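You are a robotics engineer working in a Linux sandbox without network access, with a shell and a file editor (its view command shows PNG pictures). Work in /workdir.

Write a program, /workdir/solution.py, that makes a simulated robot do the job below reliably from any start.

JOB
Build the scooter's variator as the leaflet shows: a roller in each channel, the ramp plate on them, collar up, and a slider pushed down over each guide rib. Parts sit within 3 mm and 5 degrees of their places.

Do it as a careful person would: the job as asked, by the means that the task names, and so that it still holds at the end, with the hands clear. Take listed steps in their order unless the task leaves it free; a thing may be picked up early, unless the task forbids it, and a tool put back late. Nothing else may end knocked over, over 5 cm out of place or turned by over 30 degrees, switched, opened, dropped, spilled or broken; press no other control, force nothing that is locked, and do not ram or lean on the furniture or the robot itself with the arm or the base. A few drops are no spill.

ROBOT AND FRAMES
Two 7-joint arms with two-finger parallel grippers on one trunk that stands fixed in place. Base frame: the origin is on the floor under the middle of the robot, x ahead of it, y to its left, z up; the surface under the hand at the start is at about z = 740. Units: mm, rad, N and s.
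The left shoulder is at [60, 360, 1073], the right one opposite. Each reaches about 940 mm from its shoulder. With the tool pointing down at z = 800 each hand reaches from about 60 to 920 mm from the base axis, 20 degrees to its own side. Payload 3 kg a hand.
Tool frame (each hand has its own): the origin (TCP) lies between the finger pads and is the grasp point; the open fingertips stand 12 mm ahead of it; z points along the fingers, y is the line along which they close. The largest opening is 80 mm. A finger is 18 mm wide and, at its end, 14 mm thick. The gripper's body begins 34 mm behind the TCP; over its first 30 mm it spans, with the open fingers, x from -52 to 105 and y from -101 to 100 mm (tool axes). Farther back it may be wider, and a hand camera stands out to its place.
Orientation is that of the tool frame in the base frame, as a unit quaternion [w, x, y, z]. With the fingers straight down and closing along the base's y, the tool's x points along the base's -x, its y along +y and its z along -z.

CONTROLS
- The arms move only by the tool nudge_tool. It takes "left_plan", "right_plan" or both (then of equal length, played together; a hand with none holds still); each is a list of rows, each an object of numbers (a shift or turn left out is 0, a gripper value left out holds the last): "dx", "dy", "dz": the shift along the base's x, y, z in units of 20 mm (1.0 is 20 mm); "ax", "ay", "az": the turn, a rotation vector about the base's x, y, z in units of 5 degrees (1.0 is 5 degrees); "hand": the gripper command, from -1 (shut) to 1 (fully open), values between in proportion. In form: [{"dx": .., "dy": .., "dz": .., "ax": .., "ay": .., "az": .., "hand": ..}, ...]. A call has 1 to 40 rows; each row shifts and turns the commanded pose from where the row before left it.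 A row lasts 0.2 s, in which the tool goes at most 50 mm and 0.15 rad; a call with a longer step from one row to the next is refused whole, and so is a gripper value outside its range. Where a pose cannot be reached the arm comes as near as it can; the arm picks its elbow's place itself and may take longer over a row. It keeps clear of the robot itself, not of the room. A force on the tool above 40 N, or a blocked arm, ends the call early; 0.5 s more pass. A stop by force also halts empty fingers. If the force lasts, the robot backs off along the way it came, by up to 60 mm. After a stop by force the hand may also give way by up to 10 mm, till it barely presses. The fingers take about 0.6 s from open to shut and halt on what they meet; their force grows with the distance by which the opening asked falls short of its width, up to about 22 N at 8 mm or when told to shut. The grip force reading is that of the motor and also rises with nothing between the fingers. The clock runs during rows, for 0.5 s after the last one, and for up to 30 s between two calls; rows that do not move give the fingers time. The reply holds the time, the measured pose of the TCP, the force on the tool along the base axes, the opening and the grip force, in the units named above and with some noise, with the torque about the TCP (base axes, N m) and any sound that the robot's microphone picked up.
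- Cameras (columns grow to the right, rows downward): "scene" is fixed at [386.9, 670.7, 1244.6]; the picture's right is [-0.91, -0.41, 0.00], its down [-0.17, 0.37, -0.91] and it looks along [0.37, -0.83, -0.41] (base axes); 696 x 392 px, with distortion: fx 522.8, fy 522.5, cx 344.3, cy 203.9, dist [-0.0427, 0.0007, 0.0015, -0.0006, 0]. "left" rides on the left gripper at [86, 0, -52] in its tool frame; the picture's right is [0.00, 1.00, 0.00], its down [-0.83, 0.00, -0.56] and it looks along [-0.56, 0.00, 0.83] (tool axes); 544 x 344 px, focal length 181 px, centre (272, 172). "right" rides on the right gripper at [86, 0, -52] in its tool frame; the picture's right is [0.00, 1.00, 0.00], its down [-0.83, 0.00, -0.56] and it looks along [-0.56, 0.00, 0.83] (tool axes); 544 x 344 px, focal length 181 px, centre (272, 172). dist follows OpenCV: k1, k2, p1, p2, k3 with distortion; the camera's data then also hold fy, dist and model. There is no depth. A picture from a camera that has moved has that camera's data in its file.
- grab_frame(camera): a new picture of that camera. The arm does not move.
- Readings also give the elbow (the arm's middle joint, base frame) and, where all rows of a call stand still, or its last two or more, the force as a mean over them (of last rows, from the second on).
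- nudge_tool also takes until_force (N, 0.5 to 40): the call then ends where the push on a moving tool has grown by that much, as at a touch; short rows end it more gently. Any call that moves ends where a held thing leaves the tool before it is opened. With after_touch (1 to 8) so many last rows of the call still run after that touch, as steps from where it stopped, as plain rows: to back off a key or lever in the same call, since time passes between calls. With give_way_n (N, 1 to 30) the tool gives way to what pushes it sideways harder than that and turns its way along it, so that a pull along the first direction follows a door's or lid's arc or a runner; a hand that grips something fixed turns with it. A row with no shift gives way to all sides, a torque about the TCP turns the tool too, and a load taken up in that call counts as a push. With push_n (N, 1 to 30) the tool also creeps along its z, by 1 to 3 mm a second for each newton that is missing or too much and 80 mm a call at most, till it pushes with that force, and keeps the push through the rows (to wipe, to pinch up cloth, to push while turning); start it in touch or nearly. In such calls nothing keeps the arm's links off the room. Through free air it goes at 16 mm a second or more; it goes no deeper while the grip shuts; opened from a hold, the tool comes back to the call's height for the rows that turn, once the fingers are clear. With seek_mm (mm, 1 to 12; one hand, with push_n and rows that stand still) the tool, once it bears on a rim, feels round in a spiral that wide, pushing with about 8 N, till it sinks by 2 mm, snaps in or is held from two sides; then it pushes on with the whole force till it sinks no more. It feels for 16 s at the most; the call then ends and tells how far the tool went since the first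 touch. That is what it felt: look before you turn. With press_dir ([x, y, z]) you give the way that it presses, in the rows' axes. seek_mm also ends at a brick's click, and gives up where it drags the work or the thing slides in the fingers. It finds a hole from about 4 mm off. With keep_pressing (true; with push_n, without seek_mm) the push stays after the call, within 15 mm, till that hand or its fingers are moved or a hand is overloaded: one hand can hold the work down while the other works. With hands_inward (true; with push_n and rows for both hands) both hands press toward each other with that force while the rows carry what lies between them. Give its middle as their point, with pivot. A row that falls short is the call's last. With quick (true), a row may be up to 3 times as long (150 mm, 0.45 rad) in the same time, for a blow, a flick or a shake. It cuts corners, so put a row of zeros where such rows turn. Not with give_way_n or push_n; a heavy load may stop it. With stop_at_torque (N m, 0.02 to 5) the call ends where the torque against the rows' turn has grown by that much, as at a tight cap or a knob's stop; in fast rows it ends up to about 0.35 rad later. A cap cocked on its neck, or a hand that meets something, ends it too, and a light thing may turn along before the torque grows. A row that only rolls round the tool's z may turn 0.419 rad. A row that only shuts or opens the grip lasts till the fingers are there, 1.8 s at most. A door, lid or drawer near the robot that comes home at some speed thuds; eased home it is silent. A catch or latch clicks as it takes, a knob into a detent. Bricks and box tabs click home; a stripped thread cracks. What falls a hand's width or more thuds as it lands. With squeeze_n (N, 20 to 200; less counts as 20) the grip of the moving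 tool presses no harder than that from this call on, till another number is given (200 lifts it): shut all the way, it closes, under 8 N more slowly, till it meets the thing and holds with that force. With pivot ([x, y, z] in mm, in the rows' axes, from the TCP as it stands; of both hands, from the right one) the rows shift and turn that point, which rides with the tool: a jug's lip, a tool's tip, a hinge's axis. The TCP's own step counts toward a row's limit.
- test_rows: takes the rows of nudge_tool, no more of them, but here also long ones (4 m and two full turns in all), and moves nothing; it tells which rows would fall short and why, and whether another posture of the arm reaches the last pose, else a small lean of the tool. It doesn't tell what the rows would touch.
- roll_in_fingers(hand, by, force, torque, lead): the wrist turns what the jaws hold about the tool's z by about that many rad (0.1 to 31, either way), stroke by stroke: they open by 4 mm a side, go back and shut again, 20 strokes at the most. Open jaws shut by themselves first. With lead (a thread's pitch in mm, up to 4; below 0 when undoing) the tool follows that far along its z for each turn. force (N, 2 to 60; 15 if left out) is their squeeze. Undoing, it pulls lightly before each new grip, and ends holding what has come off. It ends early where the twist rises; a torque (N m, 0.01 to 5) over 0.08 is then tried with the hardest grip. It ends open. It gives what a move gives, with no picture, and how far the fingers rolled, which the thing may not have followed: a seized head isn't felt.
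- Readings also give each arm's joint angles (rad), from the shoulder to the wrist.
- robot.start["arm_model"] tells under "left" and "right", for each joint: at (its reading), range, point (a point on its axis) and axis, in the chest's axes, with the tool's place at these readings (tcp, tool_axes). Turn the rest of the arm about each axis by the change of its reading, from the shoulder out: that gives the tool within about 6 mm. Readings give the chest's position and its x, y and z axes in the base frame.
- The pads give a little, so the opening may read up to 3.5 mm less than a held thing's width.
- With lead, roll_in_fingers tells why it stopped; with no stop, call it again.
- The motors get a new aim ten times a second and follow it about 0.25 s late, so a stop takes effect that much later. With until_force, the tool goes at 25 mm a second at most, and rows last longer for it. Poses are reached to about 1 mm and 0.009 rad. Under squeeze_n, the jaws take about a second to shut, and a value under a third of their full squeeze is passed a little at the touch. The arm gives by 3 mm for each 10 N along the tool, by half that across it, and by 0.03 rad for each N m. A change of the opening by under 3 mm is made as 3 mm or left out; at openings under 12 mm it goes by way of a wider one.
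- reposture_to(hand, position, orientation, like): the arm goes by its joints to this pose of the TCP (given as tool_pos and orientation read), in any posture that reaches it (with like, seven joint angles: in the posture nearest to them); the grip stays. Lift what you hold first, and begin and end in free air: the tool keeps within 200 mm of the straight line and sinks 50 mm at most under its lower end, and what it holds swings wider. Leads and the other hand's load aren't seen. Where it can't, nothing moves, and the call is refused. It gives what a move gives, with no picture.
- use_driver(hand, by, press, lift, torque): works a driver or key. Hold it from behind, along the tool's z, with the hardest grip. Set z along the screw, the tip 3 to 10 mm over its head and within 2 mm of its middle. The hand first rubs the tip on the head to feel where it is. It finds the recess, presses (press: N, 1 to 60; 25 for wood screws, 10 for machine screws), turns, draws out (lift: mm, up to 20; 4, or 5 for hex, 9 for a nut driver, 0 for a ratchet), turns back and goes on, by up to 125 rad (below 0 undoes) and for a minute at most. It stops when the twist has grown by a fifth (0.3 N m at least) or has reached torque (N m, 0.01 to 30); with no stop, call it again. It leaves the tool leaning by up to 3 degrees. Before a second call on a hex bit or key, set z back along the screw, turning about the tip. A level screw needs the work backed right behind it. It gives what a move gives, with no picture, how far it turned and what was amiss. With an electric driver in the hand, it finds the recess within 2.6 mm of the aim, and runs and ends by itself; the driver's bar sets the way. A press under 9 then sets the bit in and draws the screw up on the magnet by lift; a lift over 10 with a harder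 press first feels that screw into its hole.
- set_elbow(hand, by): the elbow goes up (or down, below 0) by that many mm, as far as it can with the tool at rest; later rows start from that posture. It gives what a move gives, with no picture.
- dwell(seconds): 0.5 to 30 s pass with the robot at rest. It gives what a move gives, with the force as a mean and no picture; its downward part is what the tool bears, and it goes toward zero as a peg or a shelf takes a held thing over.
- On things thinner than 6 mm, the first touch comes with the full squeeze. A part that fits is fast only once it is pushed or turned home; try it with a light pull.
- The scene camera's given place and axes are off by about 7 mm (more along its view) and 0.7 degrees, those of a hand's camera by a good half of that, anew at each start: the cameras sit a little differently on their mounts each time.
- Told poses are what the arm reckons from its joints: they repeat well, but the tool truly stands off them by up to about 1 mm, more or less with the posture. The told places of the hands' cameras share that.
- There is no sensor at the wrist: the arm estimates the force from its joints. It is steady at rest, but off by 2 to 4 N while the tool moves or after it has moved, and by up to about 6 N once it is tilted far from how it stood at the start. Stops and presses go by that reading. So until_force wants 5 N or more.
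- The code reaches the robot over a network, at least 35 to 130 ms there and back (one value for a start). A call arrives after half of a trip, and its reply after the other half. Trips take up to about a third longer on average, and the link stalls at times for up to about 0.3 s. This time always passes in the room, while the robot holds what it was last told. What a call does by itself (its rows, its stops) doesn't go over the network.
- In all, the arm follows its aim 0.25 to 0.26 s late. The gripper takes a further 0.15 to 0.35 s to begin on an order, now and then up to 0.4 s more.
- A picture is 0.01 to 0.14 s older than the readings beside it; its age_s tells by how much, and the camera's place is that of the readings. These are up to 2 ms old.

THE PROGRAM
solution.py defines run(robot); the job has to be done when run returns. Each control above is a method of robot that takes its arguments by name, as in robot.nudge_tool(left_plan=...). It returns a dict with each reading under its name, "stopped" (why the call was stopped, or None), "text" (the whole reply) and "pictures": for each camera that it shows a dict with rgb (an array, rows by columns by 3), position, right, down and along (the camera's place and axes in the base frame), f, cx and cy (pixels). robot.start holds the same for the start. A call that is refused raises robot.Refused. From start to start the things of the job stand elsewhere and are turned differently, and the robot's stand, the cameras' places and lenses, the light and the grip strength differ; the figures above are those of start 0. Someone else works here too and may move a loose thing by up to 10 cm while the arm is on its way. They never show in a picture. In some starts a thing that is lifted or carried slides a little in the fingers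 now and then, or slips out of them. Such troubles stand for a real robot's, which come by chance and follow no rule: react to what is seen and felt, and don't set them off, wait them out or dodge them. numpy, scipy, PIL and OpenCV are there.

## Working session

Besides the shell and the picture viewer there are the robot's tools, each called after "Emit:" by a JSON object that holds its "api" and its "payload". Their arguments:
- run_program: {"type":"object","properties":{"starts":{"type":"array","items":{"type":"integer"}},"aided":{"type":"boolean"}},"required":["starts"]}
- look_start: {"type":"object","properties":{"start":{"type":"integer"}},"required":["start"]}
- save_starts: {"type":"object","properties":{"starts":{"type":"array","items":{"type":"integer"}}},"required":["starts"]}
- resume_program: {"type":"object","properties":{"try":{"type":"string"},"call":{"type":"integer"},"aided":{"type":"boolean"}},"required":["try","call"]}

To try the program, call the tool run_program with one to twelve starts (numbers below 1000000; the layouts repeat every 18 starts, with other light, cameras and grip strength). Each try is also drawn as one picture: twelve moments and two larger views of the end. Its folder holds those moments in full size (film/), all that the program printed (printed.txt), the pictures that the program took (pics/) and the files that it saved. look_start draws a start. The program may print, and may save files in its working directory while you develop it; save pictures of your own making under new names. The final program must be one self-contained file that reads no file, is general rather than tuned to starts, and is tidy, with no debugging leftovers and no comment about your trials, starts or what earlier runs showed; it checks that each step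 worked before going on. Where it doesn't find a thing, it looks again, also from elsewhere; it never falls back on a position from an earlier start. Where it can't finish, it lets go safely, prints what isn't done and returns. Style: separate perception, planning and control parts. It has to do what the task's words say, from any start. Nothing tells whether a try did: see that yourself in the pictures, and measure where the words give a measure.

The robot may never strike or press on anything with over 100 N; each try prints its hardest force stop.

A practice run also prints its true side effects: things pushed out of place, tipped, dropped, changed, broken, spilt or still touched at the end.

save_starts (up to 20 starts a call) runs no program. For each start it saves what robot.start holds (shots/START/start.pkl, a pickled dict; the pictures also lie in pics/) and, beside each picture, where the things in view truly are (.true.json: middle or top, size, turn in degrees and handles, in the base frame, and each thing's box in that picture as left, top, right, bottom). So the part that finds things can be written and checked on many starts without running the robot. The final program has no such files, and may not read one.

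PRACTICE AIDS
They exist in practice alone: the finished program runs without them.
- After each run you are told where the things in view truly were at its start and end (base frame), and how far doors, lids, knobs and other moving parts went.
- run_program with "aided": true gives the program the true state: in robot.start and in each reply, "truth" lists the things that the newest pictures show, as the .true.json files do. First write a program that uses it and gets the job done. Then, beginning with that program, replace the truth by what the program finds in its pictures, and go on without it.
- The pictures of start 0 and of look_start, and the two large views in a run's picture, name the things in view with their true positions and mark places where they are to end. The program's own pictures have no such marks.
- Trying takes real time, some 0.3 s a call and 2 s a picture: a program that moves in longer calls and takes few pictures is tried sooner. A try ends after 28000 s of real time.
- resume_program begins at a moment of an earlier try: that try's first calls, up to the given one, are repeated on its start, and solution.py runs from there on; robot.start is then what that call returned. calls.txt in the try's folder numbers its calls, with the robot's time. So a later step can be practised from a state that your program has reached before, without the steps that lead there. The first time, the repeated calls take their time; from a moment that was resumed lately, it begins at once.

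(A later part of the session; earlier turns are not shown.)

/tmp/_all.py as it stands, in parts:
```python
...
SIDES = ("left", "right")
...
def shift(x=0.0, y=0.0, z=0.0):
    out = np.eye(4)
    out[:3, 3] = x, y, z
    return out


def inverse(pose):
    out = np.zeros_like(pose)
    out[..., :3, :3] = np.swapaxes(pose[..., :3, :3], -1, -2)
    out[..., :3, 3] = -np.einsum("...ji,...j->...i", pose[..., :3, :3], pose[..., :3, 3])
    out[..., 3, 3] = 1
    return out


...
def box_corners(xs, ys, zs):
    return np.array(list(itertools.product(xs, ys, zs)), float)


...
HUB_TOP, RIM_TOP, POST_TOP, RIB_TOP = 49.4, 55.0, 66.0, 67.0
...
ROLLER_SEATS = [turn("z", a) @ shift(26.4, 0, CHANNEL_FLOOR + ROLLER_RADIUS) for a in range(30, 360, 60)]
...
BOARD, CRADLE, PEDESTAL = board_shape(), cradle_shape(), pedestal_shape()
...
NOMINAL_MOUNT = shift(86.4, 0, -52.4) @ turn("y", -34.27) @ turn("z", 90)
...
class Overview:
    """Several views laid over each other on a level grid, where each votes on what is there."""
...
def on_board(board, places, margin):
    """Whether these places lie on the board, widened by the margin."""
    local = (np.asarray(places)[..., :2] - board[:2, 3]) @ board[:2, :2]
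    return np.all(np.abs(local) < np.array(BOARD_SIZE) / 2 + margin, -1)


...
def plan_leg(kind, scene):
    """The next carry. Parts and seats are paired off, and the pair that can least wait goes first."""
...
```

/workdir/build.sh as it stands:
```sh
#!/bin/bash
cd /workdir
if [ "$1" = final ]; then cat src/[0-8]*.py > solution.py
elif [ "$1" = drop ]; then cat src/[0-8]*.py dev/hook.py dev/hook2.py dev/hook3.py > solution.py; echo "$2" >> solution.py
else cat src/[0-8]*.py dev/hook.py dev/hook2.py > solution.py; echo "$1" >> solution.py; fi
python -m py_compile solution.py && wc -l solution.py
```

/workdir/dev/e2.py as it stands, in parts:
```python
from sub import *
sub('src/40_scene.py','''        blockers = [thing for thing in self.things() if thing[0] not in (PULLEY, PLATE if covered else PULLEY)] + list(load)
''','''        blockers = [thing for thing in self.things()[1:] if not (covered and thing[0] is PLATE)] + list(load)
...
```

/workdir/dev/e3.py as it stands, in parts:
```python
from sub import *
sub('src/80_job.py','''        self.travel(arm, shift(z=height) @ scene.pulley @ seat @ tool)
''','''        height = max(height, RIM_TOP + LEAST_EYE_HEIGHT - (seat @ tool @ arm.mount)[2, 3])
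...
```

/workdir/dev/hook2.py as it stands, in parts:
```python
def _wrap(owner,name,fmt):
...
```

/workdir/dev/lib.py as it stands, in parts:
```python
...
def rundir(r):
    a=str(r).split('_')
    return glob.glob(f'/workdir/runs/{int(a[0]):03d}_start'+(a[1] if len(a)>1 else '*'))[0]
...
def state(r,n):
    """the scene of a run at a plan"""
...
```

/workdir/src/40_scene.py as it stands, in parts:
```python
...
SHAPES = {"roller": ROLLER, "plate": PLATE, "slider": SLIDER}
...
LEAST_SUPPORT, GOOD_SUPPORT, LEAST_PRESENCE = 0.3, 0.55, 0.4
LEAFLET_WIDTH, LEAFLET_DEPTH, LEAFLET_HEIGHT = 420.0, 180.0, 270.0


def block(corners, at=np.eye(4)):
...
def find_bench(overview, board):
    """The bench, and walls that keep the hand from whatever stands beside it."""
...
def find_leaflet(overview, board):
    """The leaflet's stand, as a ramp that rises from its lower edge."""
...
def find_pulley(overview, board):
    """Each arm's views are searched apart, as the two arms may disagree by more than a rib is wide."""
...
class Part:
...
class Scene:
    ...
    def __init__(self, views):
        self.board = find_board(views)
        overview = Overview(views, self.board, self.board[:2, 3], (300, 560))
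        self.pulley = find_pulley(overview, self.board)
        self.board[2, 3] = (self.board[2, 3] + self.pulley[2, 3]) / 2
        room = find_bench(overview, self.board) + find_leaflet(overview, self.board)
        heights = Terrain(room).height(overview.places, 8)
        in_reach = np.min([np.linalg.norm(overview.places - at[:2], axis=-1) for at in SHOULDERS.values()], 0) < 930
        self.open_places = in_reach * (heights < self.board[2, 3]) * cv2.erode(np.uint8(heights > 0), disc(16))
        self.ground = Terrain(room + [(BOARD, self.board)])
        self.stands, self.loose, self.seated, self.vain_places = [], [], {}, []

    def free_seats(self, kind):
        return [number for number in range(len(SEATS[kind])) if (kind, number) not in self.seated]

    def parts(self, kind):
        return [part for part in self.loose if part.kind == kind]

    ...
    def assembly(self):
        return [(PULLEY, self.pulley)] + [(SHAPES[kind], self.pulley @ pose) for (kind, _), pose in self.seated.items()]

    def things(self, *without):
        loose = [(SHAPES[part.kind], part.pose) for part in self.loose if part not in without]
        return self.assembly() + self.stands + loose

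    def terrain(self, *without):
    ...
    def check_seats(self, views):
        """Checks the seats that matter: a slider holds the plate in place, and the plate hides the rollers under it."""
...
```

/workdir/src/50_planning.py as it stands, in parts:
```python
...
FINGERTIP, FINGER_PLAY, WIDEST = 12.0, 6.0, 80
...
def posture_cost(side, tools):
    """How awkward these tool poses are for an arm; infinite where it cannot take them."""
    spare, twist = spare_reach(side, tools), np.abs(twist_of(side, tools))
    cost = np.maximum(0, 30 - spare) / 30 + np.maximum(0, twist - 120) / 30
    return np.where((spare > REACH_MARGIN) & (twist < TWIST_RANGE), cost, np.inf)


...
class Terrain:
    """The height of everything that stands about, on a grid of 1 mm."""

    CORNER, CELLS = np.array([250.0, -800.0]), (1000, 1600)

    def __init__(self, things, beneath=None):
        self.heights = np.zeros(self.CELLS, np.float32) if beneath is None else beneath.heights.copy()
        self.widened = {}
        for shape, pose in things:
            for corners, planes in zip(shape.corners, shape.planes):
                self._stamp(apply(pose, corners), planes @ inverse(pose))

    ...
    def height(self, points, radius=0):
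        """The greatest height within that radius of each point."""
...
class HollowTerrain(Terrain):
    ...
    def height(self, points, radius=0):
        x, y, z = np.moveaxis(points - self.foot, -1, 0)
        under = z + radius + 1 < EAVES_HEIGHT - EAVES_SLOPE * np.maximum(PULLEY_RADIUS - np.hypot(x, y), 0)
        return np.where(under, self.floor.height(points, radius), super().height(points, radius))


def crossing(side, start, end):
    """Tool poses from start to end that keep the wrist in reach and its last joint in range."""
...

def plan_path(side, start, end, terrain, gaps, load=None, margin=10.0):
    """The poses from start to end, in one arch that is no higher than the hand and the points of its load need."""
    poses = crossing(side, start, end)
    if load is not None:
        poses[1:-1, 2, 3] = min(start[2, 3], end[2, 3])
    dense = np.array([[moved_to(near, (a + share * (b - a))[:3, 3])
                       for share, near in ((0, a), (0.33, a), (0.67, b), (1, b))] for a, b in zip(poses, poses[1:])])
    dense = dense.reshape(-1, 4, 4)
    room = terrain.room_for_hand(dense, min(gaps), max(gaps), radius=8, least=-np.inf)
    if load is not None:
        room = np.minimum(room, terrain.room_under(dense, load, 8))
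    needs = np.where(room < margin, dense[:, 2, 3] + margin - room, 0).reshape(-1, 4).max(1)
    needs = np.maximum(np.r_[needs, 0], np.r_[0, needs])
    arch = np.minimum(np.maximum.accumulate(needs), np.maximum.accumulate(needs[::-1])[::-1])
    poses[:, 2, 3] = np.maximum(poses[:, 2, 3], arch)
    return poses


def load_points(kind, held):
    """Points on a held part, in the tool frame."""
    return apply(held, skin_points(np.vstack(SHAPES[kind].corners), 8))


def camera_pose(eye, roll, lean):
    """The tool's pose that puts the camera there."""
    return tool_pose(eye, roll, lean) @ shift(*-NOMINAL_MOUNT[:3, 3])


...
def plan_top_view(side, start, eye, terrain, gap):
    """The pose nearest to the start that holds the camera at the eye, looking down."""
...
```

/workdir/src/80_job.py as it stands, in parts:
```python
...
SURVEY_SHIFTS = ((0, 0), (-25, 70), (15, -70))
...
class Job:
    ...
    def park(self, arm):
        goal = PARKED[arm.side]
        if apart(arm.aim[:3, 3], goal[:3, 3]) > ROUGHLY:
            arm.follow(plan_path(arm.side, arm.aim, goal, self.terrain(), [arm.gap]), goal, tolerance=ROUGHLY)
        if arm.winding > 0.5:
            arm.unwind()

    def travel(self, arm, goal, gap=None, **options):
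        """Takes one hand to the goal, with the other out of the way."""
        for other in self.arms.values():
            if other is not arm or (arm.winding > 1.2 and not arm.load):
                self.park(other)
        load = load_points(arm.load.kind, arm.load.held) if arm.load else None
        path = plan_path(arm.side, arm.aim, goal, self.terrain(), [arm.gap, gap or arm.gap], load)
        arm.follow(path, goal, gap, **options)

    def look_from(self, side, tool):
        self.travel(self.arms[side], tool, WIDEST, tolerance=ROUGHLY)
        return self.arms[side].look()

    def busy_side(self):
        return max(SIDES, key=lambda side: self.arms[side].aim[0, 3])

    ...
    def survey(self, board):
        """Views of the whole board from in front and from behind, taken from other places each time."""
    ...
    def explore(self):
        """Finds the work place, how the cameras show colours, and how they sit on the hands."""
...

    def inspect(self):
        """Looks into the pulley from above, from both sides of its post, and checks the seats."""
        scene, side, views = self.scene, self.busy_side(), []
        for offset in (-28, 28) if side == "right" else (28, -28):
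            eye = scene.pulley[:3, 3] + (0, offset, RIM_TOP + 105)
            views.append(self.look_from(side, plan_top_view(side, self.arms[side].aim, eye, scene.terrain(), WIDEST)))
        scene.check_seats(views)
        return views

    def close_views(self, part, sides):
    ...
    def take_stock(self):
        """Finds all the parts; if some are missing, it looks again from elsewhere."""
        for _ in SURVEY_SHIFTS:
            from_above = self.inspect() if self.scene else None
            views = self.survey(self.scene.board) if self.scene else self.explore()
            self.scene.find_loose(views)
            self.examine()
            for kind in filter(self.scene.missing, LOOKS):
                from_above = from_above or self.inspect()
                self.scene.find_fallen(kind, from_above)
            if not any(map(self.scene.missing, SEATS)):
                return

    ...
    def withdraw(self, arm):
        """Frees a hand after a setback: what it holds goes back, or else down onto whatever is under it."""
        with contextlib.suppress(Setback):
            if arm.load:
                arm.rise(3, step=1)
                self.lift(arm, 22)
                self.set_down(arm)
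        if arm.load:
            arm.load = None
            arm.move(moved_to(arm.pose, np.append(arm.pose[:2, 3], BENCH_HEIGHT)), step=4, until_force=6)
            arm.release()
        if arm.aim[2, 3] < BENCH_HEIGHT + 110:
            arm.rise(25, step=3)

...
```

Emit:
{"api": "resume_program", "payload": {"try": "055_start343", "call": 89, "aided": true}}

```text
start 343: the program ran to its end; ended at 188 s after 24 calls; force stops 0; side effects: none; picture: runs/056_start343/film.png
truly, at the start (base frame, mm): roller weight middle [799.0, 205.0, 768.0], turned -90.0 degrees; roller weight middle [799.0, 150.0, 768.0], turned -90.0 degrees; roller weight middle [799.0, 95.0, 768.0], turned -90.0 degrees; roller weight middle [719.0, 205.0, 768.0], turned -90.0 degrees; roller weight middle [719.0, 150.0, 768.0], turned -90.0 degrees; roller weight middle [719.0, 95.0, 768.0], turned -90.0 degrees; ramp plate middle [804.0, -165.0, 771.0], turned -50.0 degrees; guide slider middle [887.0, 161.0, 762.0], turned -137.0 degrees; guide slider middle [635.0, -150.0, 762.0], turned -41.0 degrees; guide slider middle [693.0, -251.0, 762.0], turned -14.0 degrees; variator pulley middle [769.0, 0.0, 799.0], turned -90.0 degrees; variator board middle [744.0, 0.0, 780.0], turned -90.0 degrees
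truly, at the end (base frame, mm): roller weight middle [799.0, 205.0, 768.0], turned -90.0 degrees; roller weight middle [799.0, 150.0, 768.0], turned -90.0 degrees; roller weight middle [661.0, -802.0, 749.0], turned -81.0 degrees; roller weight middle [719.0, 205.0, 768.0], turned -90.0 degrees; roller weight middle [719.0, 150.0, 768.0], turned -90.0 degrees; roller weight middle [719.0, 95.0, 768.0], turned -90.0 degrees; ramp plate middle [804.0, -165.0, 771.0], turned -50.0 degrees; guide slider middle [887.0, 161.0, 762.0], turned -137.0 degrees; guide slider middle [635.0, -150.0, 762.0], turned -41.0 degrees; guide slider middle [693.0, -251.0, 762.0], turned -14.0 degrees; variator pulley middle [769.0, 0.0, 799.0], turned -90.0 degrees; variator board middle [744.0, 0.0, 780.0], turned -90.0 degrees; variator leaflet middle [1067.0, -8.0, 873.0], turned -96.0 degrees
174.8 [793.0, 73.2, 854.2] 0.0 [439.9, -300.1, 1060.0] 80.1 stopped in row 7 (left hand): the held thing left the tool; the commanded pose is now the measured one
None [([562, -48, 751], 41.0)]
None [([554, -91, 750], 98.0)]
None [([559, -129, 749], -81.0)]
None [([565, -167, 749], 99.0)]
None [([571, -208, 749], 99.0)]
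None [([613, -482, 749], 99.0)]
None [([642, -672, 749], 99.0)]
None [([657, -777, 749], 99.0)]
None [([661, -802, 749], -81.0)]
None [([661, -802, 749], -81.0)]
None [([661, -802, 749], -81.0)]
None [([661, -802, 749], -81.0)]
None [([661, -802, 749], -81.0)]
None [([661, -802, 749], -81.0)]
```

Emit:
{"api": "resume_program", "payload": {"try": "055_start347", "call": 97, "aided": true}}

```text
start 347: the program ran to its end; ended at 196 s after 24 calls; force stops 0; side effects: none; picture: runs/057_start347/film.png
truly, at the start (base frame, mm): roller weight middle [799.0, 255.0, 768.0], turned -90.0 degrees; roller weight middle [799.0, 200.0, 768.0], turned -90.0 degrees; roller weight middle [799.0, 145.0, 768.0], turned -90.0 degrees; roller weight middle [719.0, 255.0, 768.0], turned -90.0 degrees; roller weight middle [719.0, 200.0, 768.0], turned -90.0 degrees; roller weight middle [719.0, 145.0, 768.0], turned -90.0 degrees; ramp plate middle [804.0, -115.0, 771.0], turned -50.0 degrees; guide slider middle [618.0, -189.0, 762.0], turned 178.0 degrees; guide slider middle [636.0, 212.0, 762.0], turned 104.0 degrees; guide slider middle [760.0, -248.0, 746.0], turned 123.0 degrees; variator pulley middle [769.0, 50.0, 799.0], turned -90.0 degrees; variator board middle [744.0, 50.0, 780.0], turned -90.0 degrees
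truly, at the end (base frame, mm): roller weight middle [799.0, 255.0, 768.0], turned -90.0 degrees; roller weight middle [799.0, 200.0, 768.0], turned -90.0 degrees; roller weight middle [962.0, 136.0, 749.0], turned 158.0 degrees; roller weight middle [719.0, 255.0, 768.0], turned -90.0 degrees; roller weight middle [719.0, 200.0, 768.0], turned -90.0 degrees; roller weight middle [719.0, 145.0, 768.0], turned -90.0 degrees; ramp plate middle [804.0, -115.0, 771.0], turned -50.0 degrees; guide slider middle [618.0, -189.0, 762.0], turned 178.0 degrees; guide slider middle [636.0, 212.0, 762.0], turned 104.0 degrees; guide slider middle [760.0, -248.0, 746.0], turned 123.0 degrees; variator pulley middle [769.0, 50.0, 799.0], turned -90.0 degrees; variator board middle [744.0, 50.0, 780.0], turned -90.0 degrees; variator leaflet middle [1057.0, -47.0, 873.0], turned -93.0 degrees
183.3 [791.1, 121.2, 853.9] 0.0 [440.0, -300.0, 1060.5] 80.0 stopped in row 7 (left hand): the held thing left the tool; the commanded pose is now the measured one
None [([875, 131, 763], -125.0)]
None [([885, 146, 763], 55.0)]
None [([894, 158, 763], 56.0)]
None [([906, 165, 751], 154.0)]
None [([925, 163, 752], 149.0)]
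None [([962, 136, 749], 158.0)]
None [([962, 136, 749], 158.0)]
None [([962, 136, 749], 158.0)]
None [([962, 136, 749], 158.0)]
None [([962, 136, 749], 158.0)]
None [([962, 136, 749], 158.0)]
None [([962, 136, 749], 158.0)]
None [([962, 136, 749], 158.0)]
None [([962, 136, 749], 158.0)]
```

```bash
cd /workdir && cp -r src dev/src_054 && python - <<'E'
def sub(f,a,b):
    s=open(f).read(); assert s.count(a)==1,(f,a,s.count(a)); open(f,'w').write(s.replace(a,b))
# paths with stops
sub('src/50_planning.py','''def plan_path(side, start, end, terrain, gaps, load=None, margin=10.0):
    """The poses from start to end, in one arch that is no higher than the hand and the points of its load need."""
    poses = crossing(side, start, end)
    if load is not None:
        poses[1:-1, 2, 3] = min(start[2, 3], end[2, 3])
''','''def plan_path(side, stops, terrain, gaps, load=None, margin=10.0):
    """The poses from stop to stop, in one arch that is no higher than the hand and the points of its load need."""
    poses = np.vstack([crossing(side, start, end) for start, end in zip(stops, stops[1:])])
    if load is not None:
        poses[1:-1, 2, 3] = poses[[0, -1], 2, 3].min()
''')
sub('src/50_planning.py','''def camera_pose(eye, roll, lean):
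''','''def plan_carry(side, start, end, scene, gap, kind, held):
    """The path with a part in hand. A roller is kept over bare board, as from an edge it would bounce and roll far."""
    terrain, load = scene.terrain(), load_points(kind, held)
    paths = [plan_path(side, [start, end], terrain, [gap], load)]
    if kind == "roller":
        stops = np.array([shift(*offset) @ start for offset in box_corners(*[range(-100, 101, 20)] * 2, [0])])
        paths += [plan_path(side, [start, stop, end], terrain, [gap], load)
                  for stop in stops[np.isfinite(posture_cost(side, stops))]]
    bumps = Terrain(scene.clutter())

    def hazard(path):
        places = np.array([start, *path, end]) @ held[:, 3]
        points = np.linspace(places[:-1], places[1:], 6)
        falls = sum((points[..., 2] - scene.board[2, 3]) * (bumps.height(points, radius) > 0) for radius in (10, 18))
        return np.linalg.norm(np.diff(places, axis=0), axis=1) @ (1 + falls.mean(0) / 8)

    return min(paths, key=hazard)


def camera_pose(eye, roll, lean):
''')
sub('src/50_planning.py','CORNER, CELLS = np.array([250.0, -800.0]), (1000, 1600)','CORNER, CELLS = np.array([350.0, -1200.0]), (850, 2400)')
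sub('src/40_scene.py','''    def things(self, *without):
        loose = [(SHAPES[part.kind], part.pose) for part in self.loose if part not in without]
        return self.assembly() + self.stands + loose
''','''    def clutter(self, *without):
        return self.stands + [(SHAPES[part.kind], part.pose) for part in self.loose if part not in without]

    def things(self, *without):
        return self.assembly() + self.clutter(*without)
''')
sub('src/80_job.py','plan_path(arm.side, arm.aim, goal, self.terrain(), [arm.gap]), goal','plan_path(arm.side, [arm.aim, goal], self.terrain(), [arm.gap]), goal')
sub('src/80_job.py','''        load = load_points(arm.load.kind, arm.load.held) if arm.load else None
        path = plan_path(arm.side, arm.aim, goal, self.terrain(), [arm.gap, gap or arm.gap], load)
''','''        if arm.load:
            path = plan_carry(arm.side, arm.aim, goal, self.scene, arm.gap, arm.load.kind, arm.load.held)
        else:
            path = plan_path(arm.side, [arm.aim, goal], self.terrain(), [arm.gap, gap or arm.gap])
''')
# the whole bench
sub('src/40_scene.py','''LEAFLET_WIDTH, LEAFLET_DEPTH, LEAFLET_HEIGHT = 420.0, 180.0, 270.0
''','''LEAFLET_WIDTH, LEAFLET_DEPTH, LEAFLET_HEIGHT = 420.0, 180.0, 270.0
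NEARBY, FAR_AND_WIDE = (300, 560), (300, 1200)      # how far around the board's middle things are looked for
''')
sub('src/40_scene.py','''        overview = Overview(views, self.board, self.board[:2, 3], (300, 560))
        self.pulley = find_pulley(overview, self.board)
        self.board[2, 3] = (self.board[2, 3] + self.pulley[2, 3]) / 2
        room = find_bench(overview, self.board) + find_leaflet(overview, self.board)
''','''        overview = Overview(views, self.board, self.board[:2, 3], NEARBY)
        self.pulley = find_pulley(overview, self.board)
        self.board[2, 3] = (self.board[2, 3] + self.pulley[2, 3]) / 2
        self.leaflet = find_leaflet(overview, self.board)
        self.stands, self.loose, self.seated, self.vain_places = [], [], {}, []
        self.map_room(views, NEARBY)

    def map_room(self, views, extent):
        """Notes the bench as far as these views show it, and the places on it where parts are to be looked for."""
        self.extent, overview = extent, Overview(views, self.board, self.board[:2, 3], extent)
        room = find_bench(overview, self.board) + self.leaflet
''')
sub('src/40_scene.py','''        self.ground = Terrain(room + [(BOARD, self.board)])
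        self.stands, self.loose, self.seated, self.vain_places = [], [], {}, []
''','''        self.ground = Terrain(room + [(BOARD, self.board)])
''')
sub('src/40_scene.py','''        overview = Overview(views, self.board, self.board[:2, 3], (300, 560))
        level, known''','''        overview = Overview(views, self.board, self.board[:2, 3], self.extent)
        level, known''')
sub('src/80_job.py','''    def inspect(self):
        """Looks into the pulley from above, from both sides of its post, and checks the seats."""
        scene, side, views = self.scene, self.busy_side(), []
        for offset in (-28, 28) if side == "right" else (28, -28):
            eye = scene.pulley[:3, 3] + (0, offset, RIM_TOP + 105)
            views.append(self.look_from(side, plan_top_view(side, self.arms[side].aim, eye, scene.terrain(), WIDEST)))
        scene.check_seats(views)
        return views
''','''    def scour(self, views):
        """Adds views along the bench, outward on either side, as far as it is seen to go on and the arm reaches."""
        scene = self.scene
        for side, outward in zip(SIDES, np.array([(0, 1, 0), (0, -1, 0)])):
            with contextlib.suppress(Setback):
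                for distance in range(400, FAR_AND_WIDE[1], 170):
                    eye = scene.board[:3, 3] + (-50, 0, 210) + distance * outward
                    if not 0 < scene.ground.height(eye + 100 * outward) < scene.board[2, 3]:
                        break
                    views.append(self.look_down(side, eye))
                    scene.map_room(views, FAR_AND_WIDE)

    def inspect(self):
        """Looks into the pulley from above, from both sides of its post, and checks the seats."""
        side = self.busy_side()
        views = [self.look_down(side, self.scene.pulley[:3, 3] + (0, offset, RIM_TOP + 105))
                 for offset in ((-28, 28) if side == "right" else (28, -28))]
        self.scene.check_seats(views)
        return views
''')
sub('src/80_job.py','''    def busy_side(self):
''','''    def look_down(self, side, eye):
        return self.look_from(side, plan_top_view(side, self.arms[side].aim, eye, self.terrain(), WIDEST))

    def busy_side(self):
''')
sub('src/80_job.py','''        """Finds all the parts; if some are missing, it looks again from elsewhere."""
        for _ in SURVEY_SHIFTS:
            from_above = self.inspect() if self.scene else None
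            views = self.survey(self.scene.board) if self.scene else self.explore()
''','''        """Finds all the parts; if some are missing, it looks again from elsewhere, and at last all along the bench."""
        for far in (False, False, True):
            from_above = self.inspect() if self.scene else None
            views = self.survey(self.scene.board) if self.scene else self.explore()
            if far:
                self.scour(views)
''')
E
grep -n "plan_path" src/*.py dev/hook*.py
cat > dev/t102.py <<'E'
import sys; sys.path.insert(0,'/workdir/dev')
from lib import *
import time
tiles=[]
for r in sys.argv[1:]:
    S=sorted(int(f[-7:-4]) for f in glob.glob(rundir(r)+'/state_*.pkl'))
    sc=state(r,S[0]); im=None
    for k in range(8):
        if not sc.parts('roller') or not sc.free_seats('roller'): break
        leg=plan_leg('roller',sc)
        if im is None:
            H=sc.terrain().heights; c=(sc.pulley[:2,3]-Terrain.CORNER).astype(int); o=c-[130,90]
            im=cv2.resize(cv2.cvtColor(np.uint8(np.clip((H[o[0]:o[0]+260,o[1]:o[1]+340]-735)*4,0,255)),cv2.COLOR_GRAY2BGR),None,fx=2,fy=2)
        sc.loose.remove(leg.part); held=inverse(leg.grasp)
        start=shift(z=15)@leg.picking_pose
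        end=shift(z=14 if leg.seat is not None else 15)@leg.target@leg.grasp
        if leg.seat is not None:
            eh=(leg.target@leg.grasp@NOMINAL_MOUNT-sc.pulley)[2,3]-RIM_TOP; end=shift(z=max(14,45-eh))@leg.target@leg.grasp
        t=time.time(); P=plan_carry(leg.side,start,end,sc,13,'roller',held); dt=time.time()-t
        pl=(np.array([start,*P,end])@held)[:,:3,3]
        print(r,leg.side[0],leg.seat,'%.1fs'%dt,' '.join('%d,%d,%d'%(p[0],p[1]-sc.pulley[1,3],p[2]-762) for p in pl[::1 if len(pl)<12 else 2]))
        px=((pl[:,:2]-Terrain.CORNER-o)[:,::-1]*2).astype(int)
        for a,b,z in zip(px,px[1:],np.maximum(pl[1:,2],pl[:-1,2])):
            f=np.clip((z-780)/50,0,1); cv2.line(im,tuple(map(int,a)),tuple(map(int,b)),(0,int(255*(1-f)),int(255*f)),2)
        if leg.seat is None: sc.loose.append(Part('roller',leg.target,leg.side))
        else: sc.seated['roller',leg.seat]=ROLLER_SEATS[leg.seat]
    tiles.append(im)
cv2.imwrite('dev/o.png',np.vstack([np.hstack(tiles[i:i+2]) for i in range(0,len(tiles),2)]))
E
timeout 560 python -u dev/t102.py 48_1062 48_1019 48_1032 48_1077 2>&1 | cut -c1-220
```

```text
src/50_planning.py:178:def plan_path(side, stops, terrain, gaps, load=None, margin=10.0):
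src/50_planning.py:204:    paths = [plan_path(side, [start, end], terrain, [gap], load)]
src/50_planning.py:207:        paths += [plan_path(side, [start, stop, end], terrain, [gap], load)
src/80_job.py:29:            arm.follow(plan_path(arm.side, [arm.aim, goal], self.terrain(), [arm.gap]), goal, tolerance=ROUGHLY)
src/80_job.py:41:            path = plan_path(arm.side, [arm.aim, goal], self.terrain(), [arm.gap, gap or arm.gap])
48_1062 l 4 0.6s 799,150,21 785,123,29 759,70,35 758,57,66 761,33,71 768,12,77 779,-3,77 792,-13,73
48_1062 r 0 0.5s 718,205,21 702,185,29 670,145,29 638,105,29 664,90,34 716,59,67 768,27,68
48_1062 l 2 0.5s 798,95,20 778,95,20 767,82,37 751,55,66 745,24,73 744,-13,72
48_1062 r 5 0.5s 718,150,21 733,125,28 763,75,75 778,50,78 788,41,78 794,32,78 796,23,78 794,16,74 792,13,57
48_1062 l 1 0.6s 798,205,20 778,205,20 758,205,20 753,169,27 749,133,27 747,97,27 745,63,66 745,29,67 744,13,57
48_1062 r 3 0.5s 719,95,21 719,95,21 699,85,21 679,75,21 679,75,23 697,54,65 714,33,74 732,13,77 750,-7,77 768,-27,77 768,-27,57
48_1019 l 4 0.5s 799,96,22 779,76,22 779,64,74 782,42,78 785,23,78 788,6,75 791,-7,75 792,-13,56
48_1019 r 3 0.5s 719,206,22 704,181,24 674,131,24 659,106,24 696,62,59 732,17,78 768,-27,77
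48_1019 l 0 0.5s 799,206,22 779,196,22 759,186,22 762,133,22 765,80,68 768,27,69
48_1019 r 5 0.5s 719,151,22 719,151,22 733,134,22 745,116,25 756,98,46 766,80,67 774,63,78 781,45,78 787,29,78 792,13,78 792,13,57
48_1019 l 1 0.5s 799,151,22 779,131,22 776,118,22 769,94,30 763,71,66 756,47,66 748,25,67 745,13,57
48_1019 r 2 0.5s 719,96,22 699,76,22 704,64,36 716,41,66 727,19,78 739,-2,78 744,-13,57
48_1032 l 5 0.8s 798,148,21 778,148,21 758,148,21 757,123,21 759,99,21 763,77,56 769,58,66 777,42,78 784,29,78 790,21,78 794,16,76 795,14,70 792,13,69
48_1032 l 2 0.5s 798,93,21 778,93,21 768,82,40 753,59,66 746,34,68 744,3,75 744,-13,57
48_1032 r 4 0.7s 718,204,21 698,184,26 658,144,26 618,104,26 640,97,26 679,80,33 710,59,58 735,38,66 753,19,77 766,3,77 776,-8,77 784,-13,76 792,-13,66
48_1032 r 0 0.5s 718,149,21 718,149,21 738,129,21 738,129,24 746,103,24 753,78,67 761,52,67 768,27,67 768,27,57
48_1032 l 1 0.6s 798,204,21 778,194,21 758,184,21 753,151,21 749,119,23 747,88,52 745,57,66 744,28,67 744,13,57
48_1032 r 3 0.5s 718,94,21 718,94,21 738,74,21 738,74,66 746,48,66 753,23,77 761,-2,77 768,-27,77 768,-27,57
48_1077 r 1 0.7s 798,149,20 773,139,45 723,119,45 698,109,45 669,100,45 646,84,45 630,63,45 622,39,45 621,16,45 627,-6,45 639,-24,45 655,-38,45 674,-46,45 694,-48,45 712,-45,63 728,-38,66 740,-27,66 747,-15,74 750,-3,77 
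48_1077 r 5 0.5s 798,94,22 778,94,22 758,94,23 769,76,69 779,58,78 785,39,78 790,22,78 792,13,56
48_1077 r 4 0.6s 718,204,20 738,184,20 742,172,21 749,148,21 757,123,22 764,99,34 771,74,66 777,49,78 783,23,78 789,-1,74 792,-13,57
48_1077 r 2 0.6s 718,94,20 738,94,20 758,94,20 754,66,66 751,39,66 747,12,73 744,-13,73
48_1077 r 3 0.5s 718,149,21 738,149,21 758,149,21 761,98,21 764,48,67 767,-2,77 768,-27,57
48_1077 l None 0.4s 798,204,20 798,204,20 778,204,20 778,204,20 763,190,20 748,176,20 733,163,20 718,149,21 718,149,21
48_1077 r 0 0.4s 718,149,21 718,149,21 738,149,21 758,149,21 758,149,21 760,125,20 762,100,31 764,76,67 766,51,67 768,27,67 768,27,57
```

View /workdir/dev/o.png

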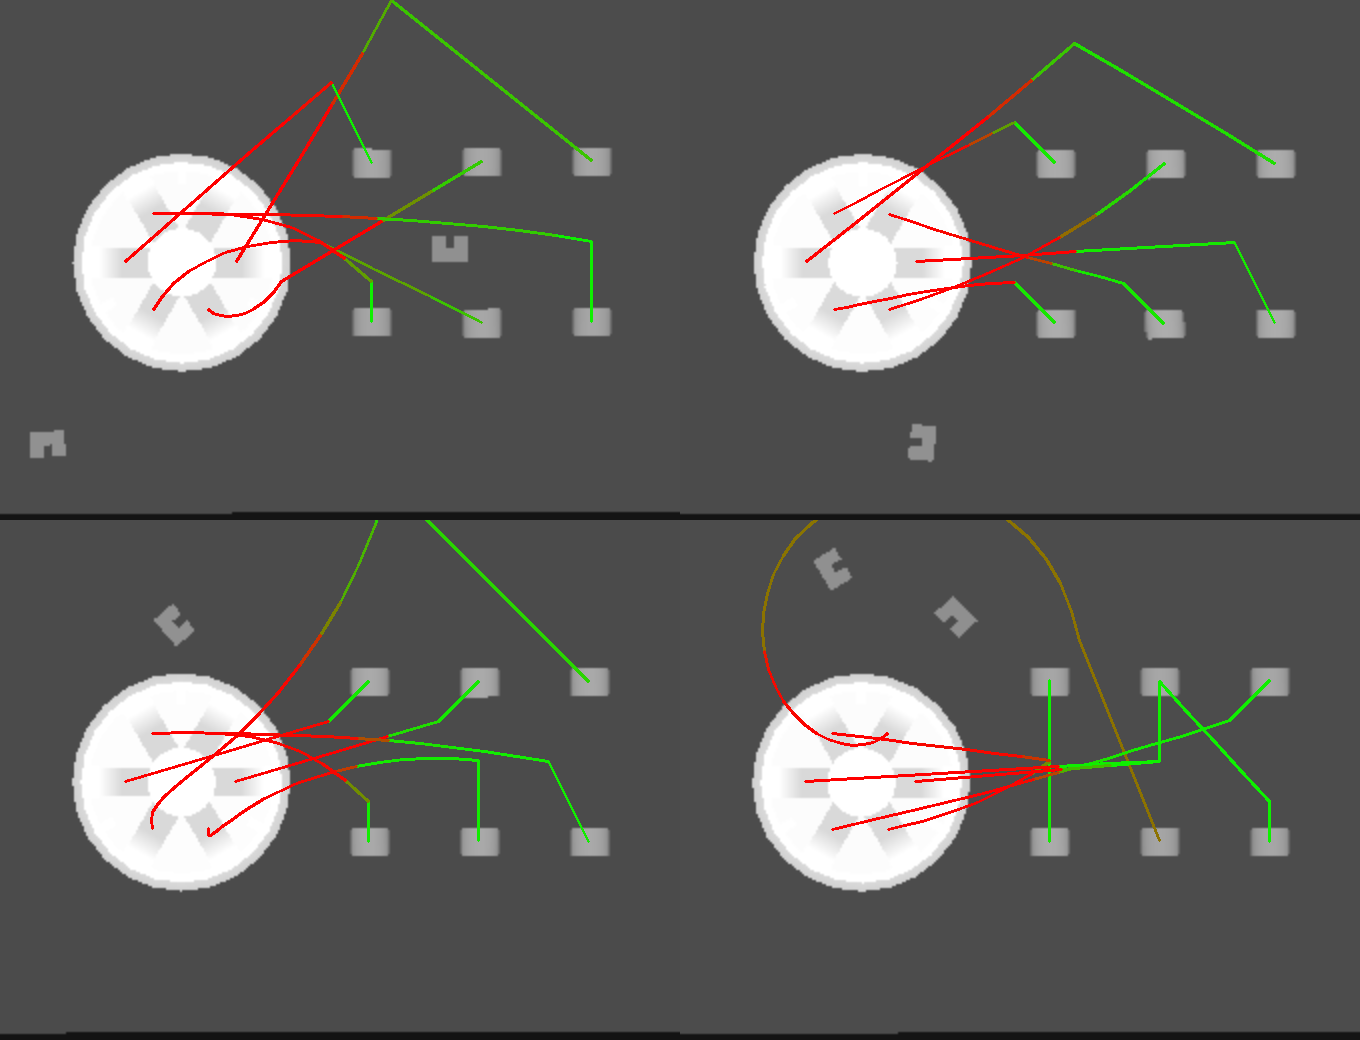

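```bash
cd /workdir && python - <<'E'
def sub(f,a,b):
    s=open(f).read(); assert s.count(a)==1,(f,a,s.count(a)); open(f,'w').write(s.replace(a,b))
sub('src/50_planning.py','''        falls = sum((points[..., 2] - scene.board[2, 3]) * (bumps.height(points, radius) > 0) for radius in (10, 18))
        return np.linalg.norm(np.diff(places, axis=0), axis=1) @ (1 + falls.mean(0) / 8)
''','''        from_rim = np.abs(np.linalg.norm(points[..., :2] - scene.pulley[:2, 3], axis=-1) - RIM_OUTSIDE)
        edges = sum((bumps.height(points, near) > 0) | (from_rim < near) | ~on_board(scene.board, points, -4 * near)
                    for near in (10, 18))
        falls = np.mean(edges * np.maximum(points[..., 2] - scene.board[2, 3], 0), 0)
        return np.linalg.norm(np.diff(places, axis=0), axis=1) @ (1 + falls / 8)
''')
E
timeout 560 python -u dev/t102.py 48_1062 48_1019 48_1032 48_1077 48_1056 48_1104 2>&1 | cut -c1-160 | awk 'NR%4==0'; cat >> dev/hook2.py <<'E'
_wrap(Scene,'map_room',lambda r,s,v,e:f'{e} bench y {np.nonzero((s.ground.heights[300]>700)&(s.ground.heights[300]<760))[0][[0,-1]]+Terrain.CORNER[1]} x {np.nonzero(s.ground.heights[:,1200]>700)[0][0]+Terrain.CORNER[0]}')
E
./build.sh "MOST_IN_A_ROW=4"
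```

```text
48_1062 r 5 0.5s 718,150,21 703,130,23 673,90,23 658,70,23 699,55,56 735,39,66 766,25,73 792,13,72
48_1019 r 3 0.5s 719,206,22 704,186,22 674,146,23 659,126,23 691,83,32 722,39,70 753,-5,77 768,-27,57
48_1019 r 2 0.5s 719,96,22 709,71,26 689,21,35 679,-3,41 693,-6,66 708,-8,77 722,-10,78 737,-12,78 744,-13,57
48_1032 r 0 0.4s 718,149,21 718,149,21 738,129,21 738,129,24 746,103,24 753,78,67 761,52,67 768,27,67 768,27,57
48_1077 r 5 0.5s 798,94,22 778,104,22 758,114,22 771,89,50 780,63,78 787,38,78 792,13,78
48_1077 l None 0.4s 798,204,20 798,204,20 778,190,20 758,176,20 738,163,20 718,149,21 718,149,21
48_1056 r 4 0.6s 718,205,21 698,195,21 678,185,27 715,159,34 744,128,33 766,96,57 779,64,78 787,36,78 790,13,77 791,-3,72 792,-13,66
48_1104 l 4 0.7s 798,149,21 785,129,22 758,89,23 758,76,61 760,50,66 766,27,76 775,7,77 786,-8,77 792,-13,56
48_1104 r 3 0.5s 718,95,21 718,95,21 738,95,21 738,95,21 744,70,66 750,46,69 756,21,77 762,-3,77 768,-27,77 768,-27,57
2280 solution.py
```

View /workdir/dev/o.png

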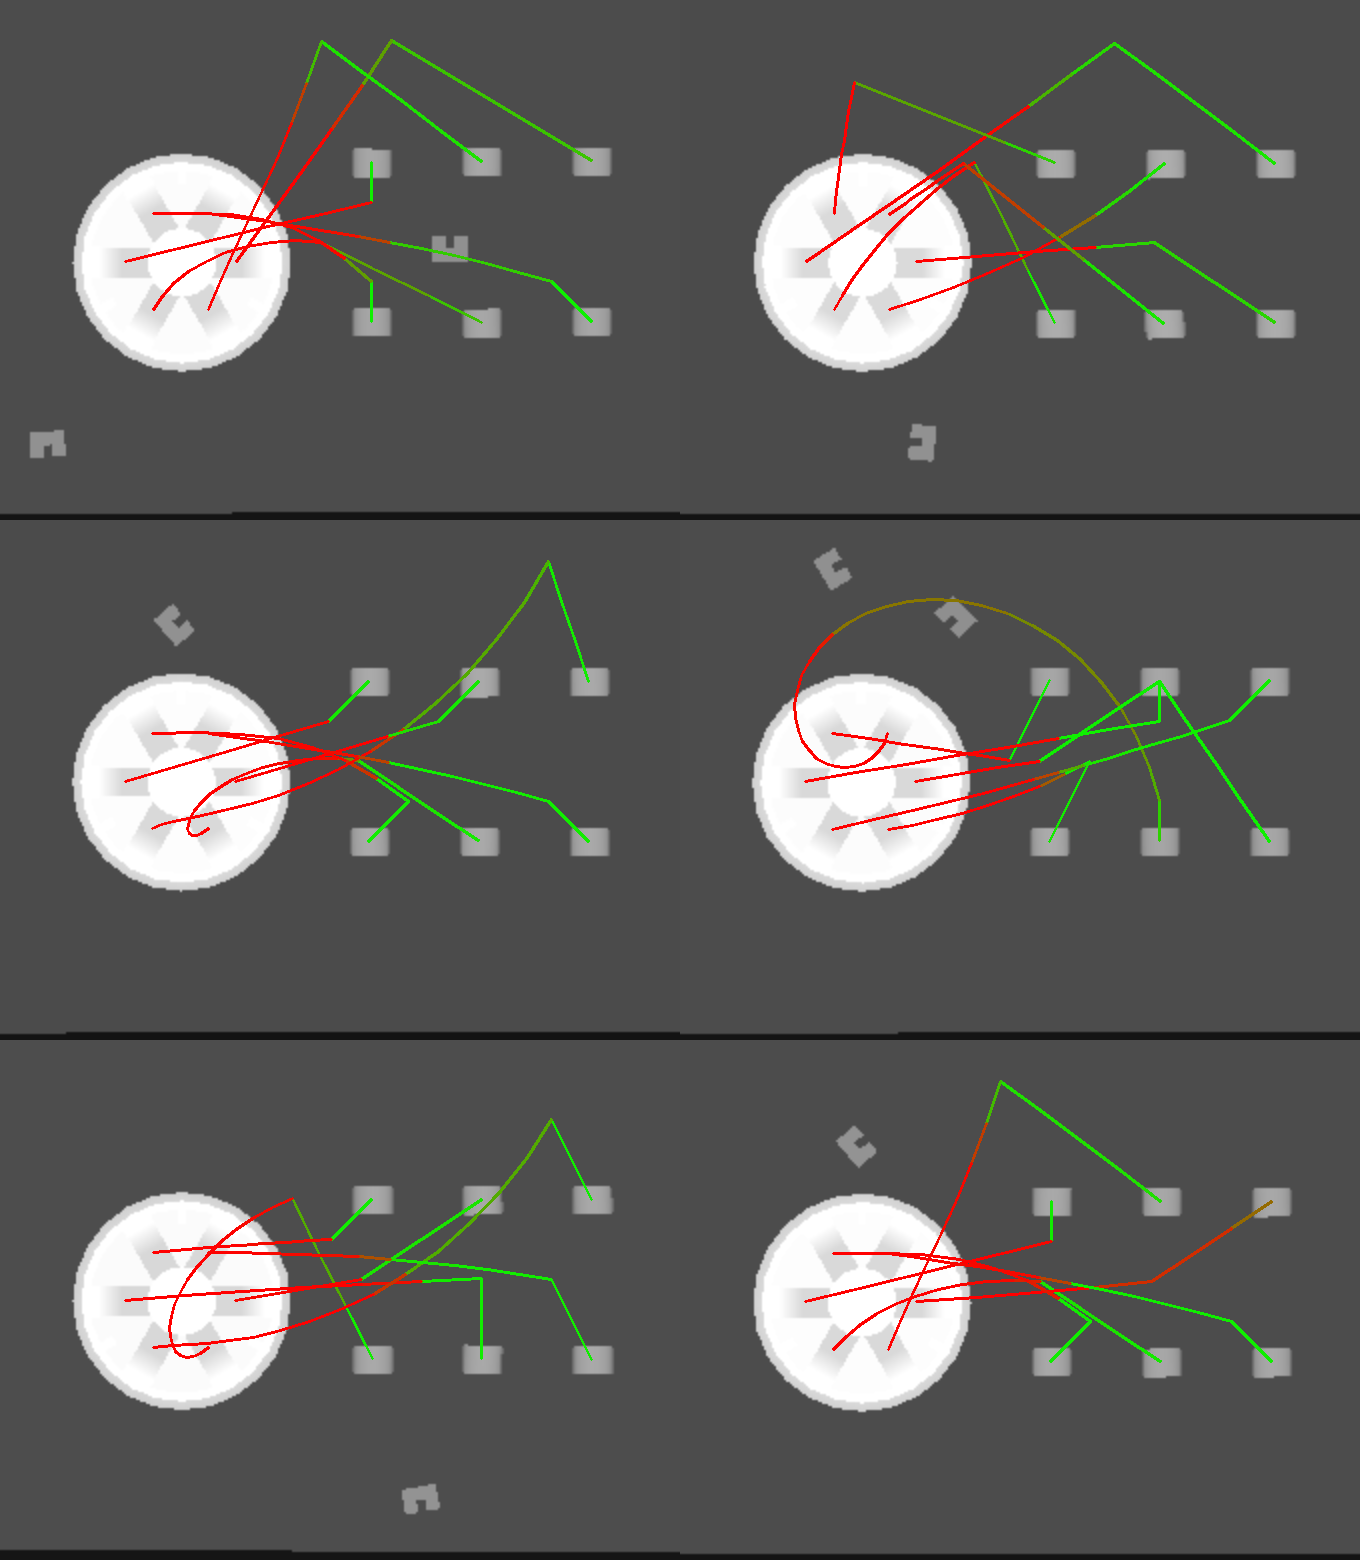

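Emit:
{"api": "resume_program", "payload": {"try": "055_start343", "call": 90, "aided": true}}

```text
start 343: the program ran to its end; ended at 1224 s after 479 calls; force stops 0; side effects: none; picture: runs/058_start343/film.png
truly, at the start (base frame, mm): roller weight middle [799.0, 205.0, 768.0], turned -90.0 degrees; roller weight middle [799.0, 150.0, 768.0], turned -90.0 degrees; roller weight middle [799.0, 95.0, 768.0], turned -90.0 degrees; roller weight middle [719.0, 205.0, 768.0], turned -90.0 degrees; roller weight middle [719.0, 150.0, 768.0], turned -90.0 degrees; roller weight middle [719.0, 95.0, 768.0], turned -90.0 degrees; ramp plate middle [804.0, -165.0, 771.0], turned -50.0 degrees; guide slider middle [887.0, 161.0, 762.0], turned -137.0 degrees; guide slider middle [635.0, -150.0, 762.0], turned -41.0 degrees; guide slider middle [693.0, -251.0, 762.0], turned -14.0 degrees; variator pulley middle [769.0, 0.0, 799.0], turned -90.0 degrees; variator board middle [744.0, 0.0, 780.0], turned -90.0 degrees
truly, at the end (base frame, mm): ramp plate middle [769.0, -1.0, 814.0], turned -92.0 degrees; guide slider middle [789.0, 31.0, 810.0], turned 59.0 degrees; guide slider middle [730.0, 1.0, 810.0], turned 178.0 degrees; guide slider middle [787.0, -34.0, 810.0], turned -62.0 degrees
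Setback: the roller slipped out of the fingers.
The variator is built.
calls 479 real 820 cpu 184
```

```bash
cd /workdir && grep "^map_room\|^find_loose\|^plan_leg\|^!!\|stopped\|^refine.*False\|take_stock" runs/058_start343/trace.txt | cut -c1-230 | head -50; grep -n "look right" runs/058_start343/trace.txt | awk -F'[][]' '{print $2}' | awk '$2<-350' | head -20
```

```text
map_room (300, 560) bench y [-564.  341.] x 538.0 
find_loose [('p', [804, -166, 764], None), ('r', [719, 95, 769], None), ('r', [799, 150, 769], None), ('r', [799, 205, 769], None), ('r', [719, 150, 769], None), ('r', [719, 205, 769], None), ('s', [635, -151, 762], None), ('s', [
find_loose [('p', [804, -165, 765], 'right'), ('r', [799, 205, 769], 'left'), ('r', [799, 150, 768], 'left'), ('r', [719, 150, 768], 'left'), ('r', [719, 205, 769], 'left'), ('r', [719, 95, 769], 'left'), ('r', [723, 158, 763], No
refine roller False ([722.9, 158.4, 763.5], [91.5, 0.0, 0.0]) (2.4s)
map_room (300, 1200) bench y [-761.  334.] x 539.0 
map_room (300, 1200) bench y [-946.  334.] x 539.0 
map_room (300, 1200) bench y [-1037.   334.] x 539.0 
map_room (300, 1200) bench y [-1096.   334.] x 539.0 
find_loose [('p', [804, -165, 765], 'right'), ('r', [799, 150, 768], 'left'), ('r', [719, 205, 769], 'left'), ('r', [719, 95, 769], 'left'), ('r', [799, 205, 769], 'left'), ('r', [661, -805, 747], None), ('r', [719, 150, 768], 'le
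take_stock done (81.9s)
plan_leg === roller left w14 aside 0 from ([719.0, 150.1, 768.4], [90.1, -0.0, 0.0]) seat 5 cost 8.2 lean -0->-15 target [793.  14. 805.] way [0. 0. 0.] (3.7s)
  #177 t557.7 l n7 d[0.0, 0.0, 15.0]  {'until_force': 10} -> [719.6, 146.0, 797.2] F[0.1, -1.2, 2.3] gap 0.0 18.4 j3 0.4 stopped in row 6 (left hand): the held thing left the tool 
!! assemble the roller slipped out of the fingers
find_loose [('p', [804, -165, 765], 'right'), ('r', [719, 95, 769], 'left'), ('r', [799, 205, 769], 'left'), ('r', [719, 205, 769], 'left'), ('r', [799, 150, 768], 'left'), ('r', [719, 150, 769], None), ('s', [887, 161, 763], 'lef
take_stock done (15.7s)
plan_leg === roller left w14 aside 0 from ([798.6, 150.1, 768.1], [89.5, -0.0, 0.0]) seat 5 cost 7.8 lean -0->10 target [793.  14. 805.] way [0. 0. 0.] (3.7s)
plan_leg === roller left w14 aside 0 from ([719.3, 205.1, 769.0], [90.3, -0.0, -0.0]) seat 4 cost 10.8 lean -0->10 target [793. -14. 807.] way [0. 0. 0.] (3.5s)
plan_leg === roller left w14 aside 0 from ([719.0, 150.2, 769.0], [90.3, -0.0, -0.0]) seat 0 cost 9.5 lean -0->-0 target [769.  28. 806.] way [0. 0. 0.] (2.7s)
plan_leg === roller right w14 aside 0 from ([660.9, -802.5, 750.3], [99.3, 0.0, -0.0]) seat 3 cost 9.5 lean -0->5 target [769. -29. 806.] way [0. 0. 0.] (2.0s)
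plan_leg === roller left w14 aside 0 from ([719.3, 95.2, 768.6], [90.4, 0.0, 0.0]) seat 2 cost 9.4 lean 0->0 target [745. -14. 806.] way [0. 0. 0.] 
plan_leg === roller left w14 aside 0 from ([799.1, 205.1, 768.8], [88.4, -0.0, 0.0]) seat 1 cost 9.2 lean -0->0 target [746.  14. 806.] way [0. 0. 0.] 
plan_leg === plate right w28 aside 0 from ([804.3, -165.4, 764.6], [100.0, 0.0, -0.0]) seat 0 cost 5.3 lean 6->6 target [769.  -0. 807.] way [0. 0. 0.] 
  #361 t968.8 r n13 d[0.0, 0.0, -8.0]  {'until_force': 6} -> [767.8, -1.3, 824.6] F[0.7, 0.5, 0.0] gap 26.9 23.0 j3 0.1 stopped in row 13 (right hand): the force on the tool changed by as much as was asked 
plan_leg === slider right w17 aside 0 from ([693.1, -251.3, 763.7], [-14.3, -0.0, -0.0]) seat 2 cost 5.7 lean -0->0 target [788. -34. 811.] way [0. 0. 0.] 
plan_leg === slider left w17 aside 0 from ([635.6, -150.9, 763.9], [-41.1, -0.0, -0.0]) seat 1 cost 5.0 lean 0->-0 target [732.   1. 811.] way [0. 0. 0.] 
plan_leg === slider left w12 aside 0 from ([886.9, 160.7, 763.2], [-136.9, -0.0, 0.0]) seat None cost 15.7 lean 23->22 target [616.   0. 763.] way [0. 0. 0.] (7.9s)
plan_leg === slider left w17 aside 0 from ([615.9, -0.2, 763.4], [121.0, -0.0, -0.0]) seat 0 cost 6.6 lean -8->-8 target [789.  33. 811.] way [0. 0. 0.] 
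 654.5 -389.4  871.2
 658.7 -549.6  871.6
 654.  -700.   880.5
 666.4 -861.6  880.3
 603.  -775.5  773.1
 664.8 -740.4  773.3
 732.5 -816.8  795.8
 687.  -870.6  795.2
 659.7 -796.3  790.5
```

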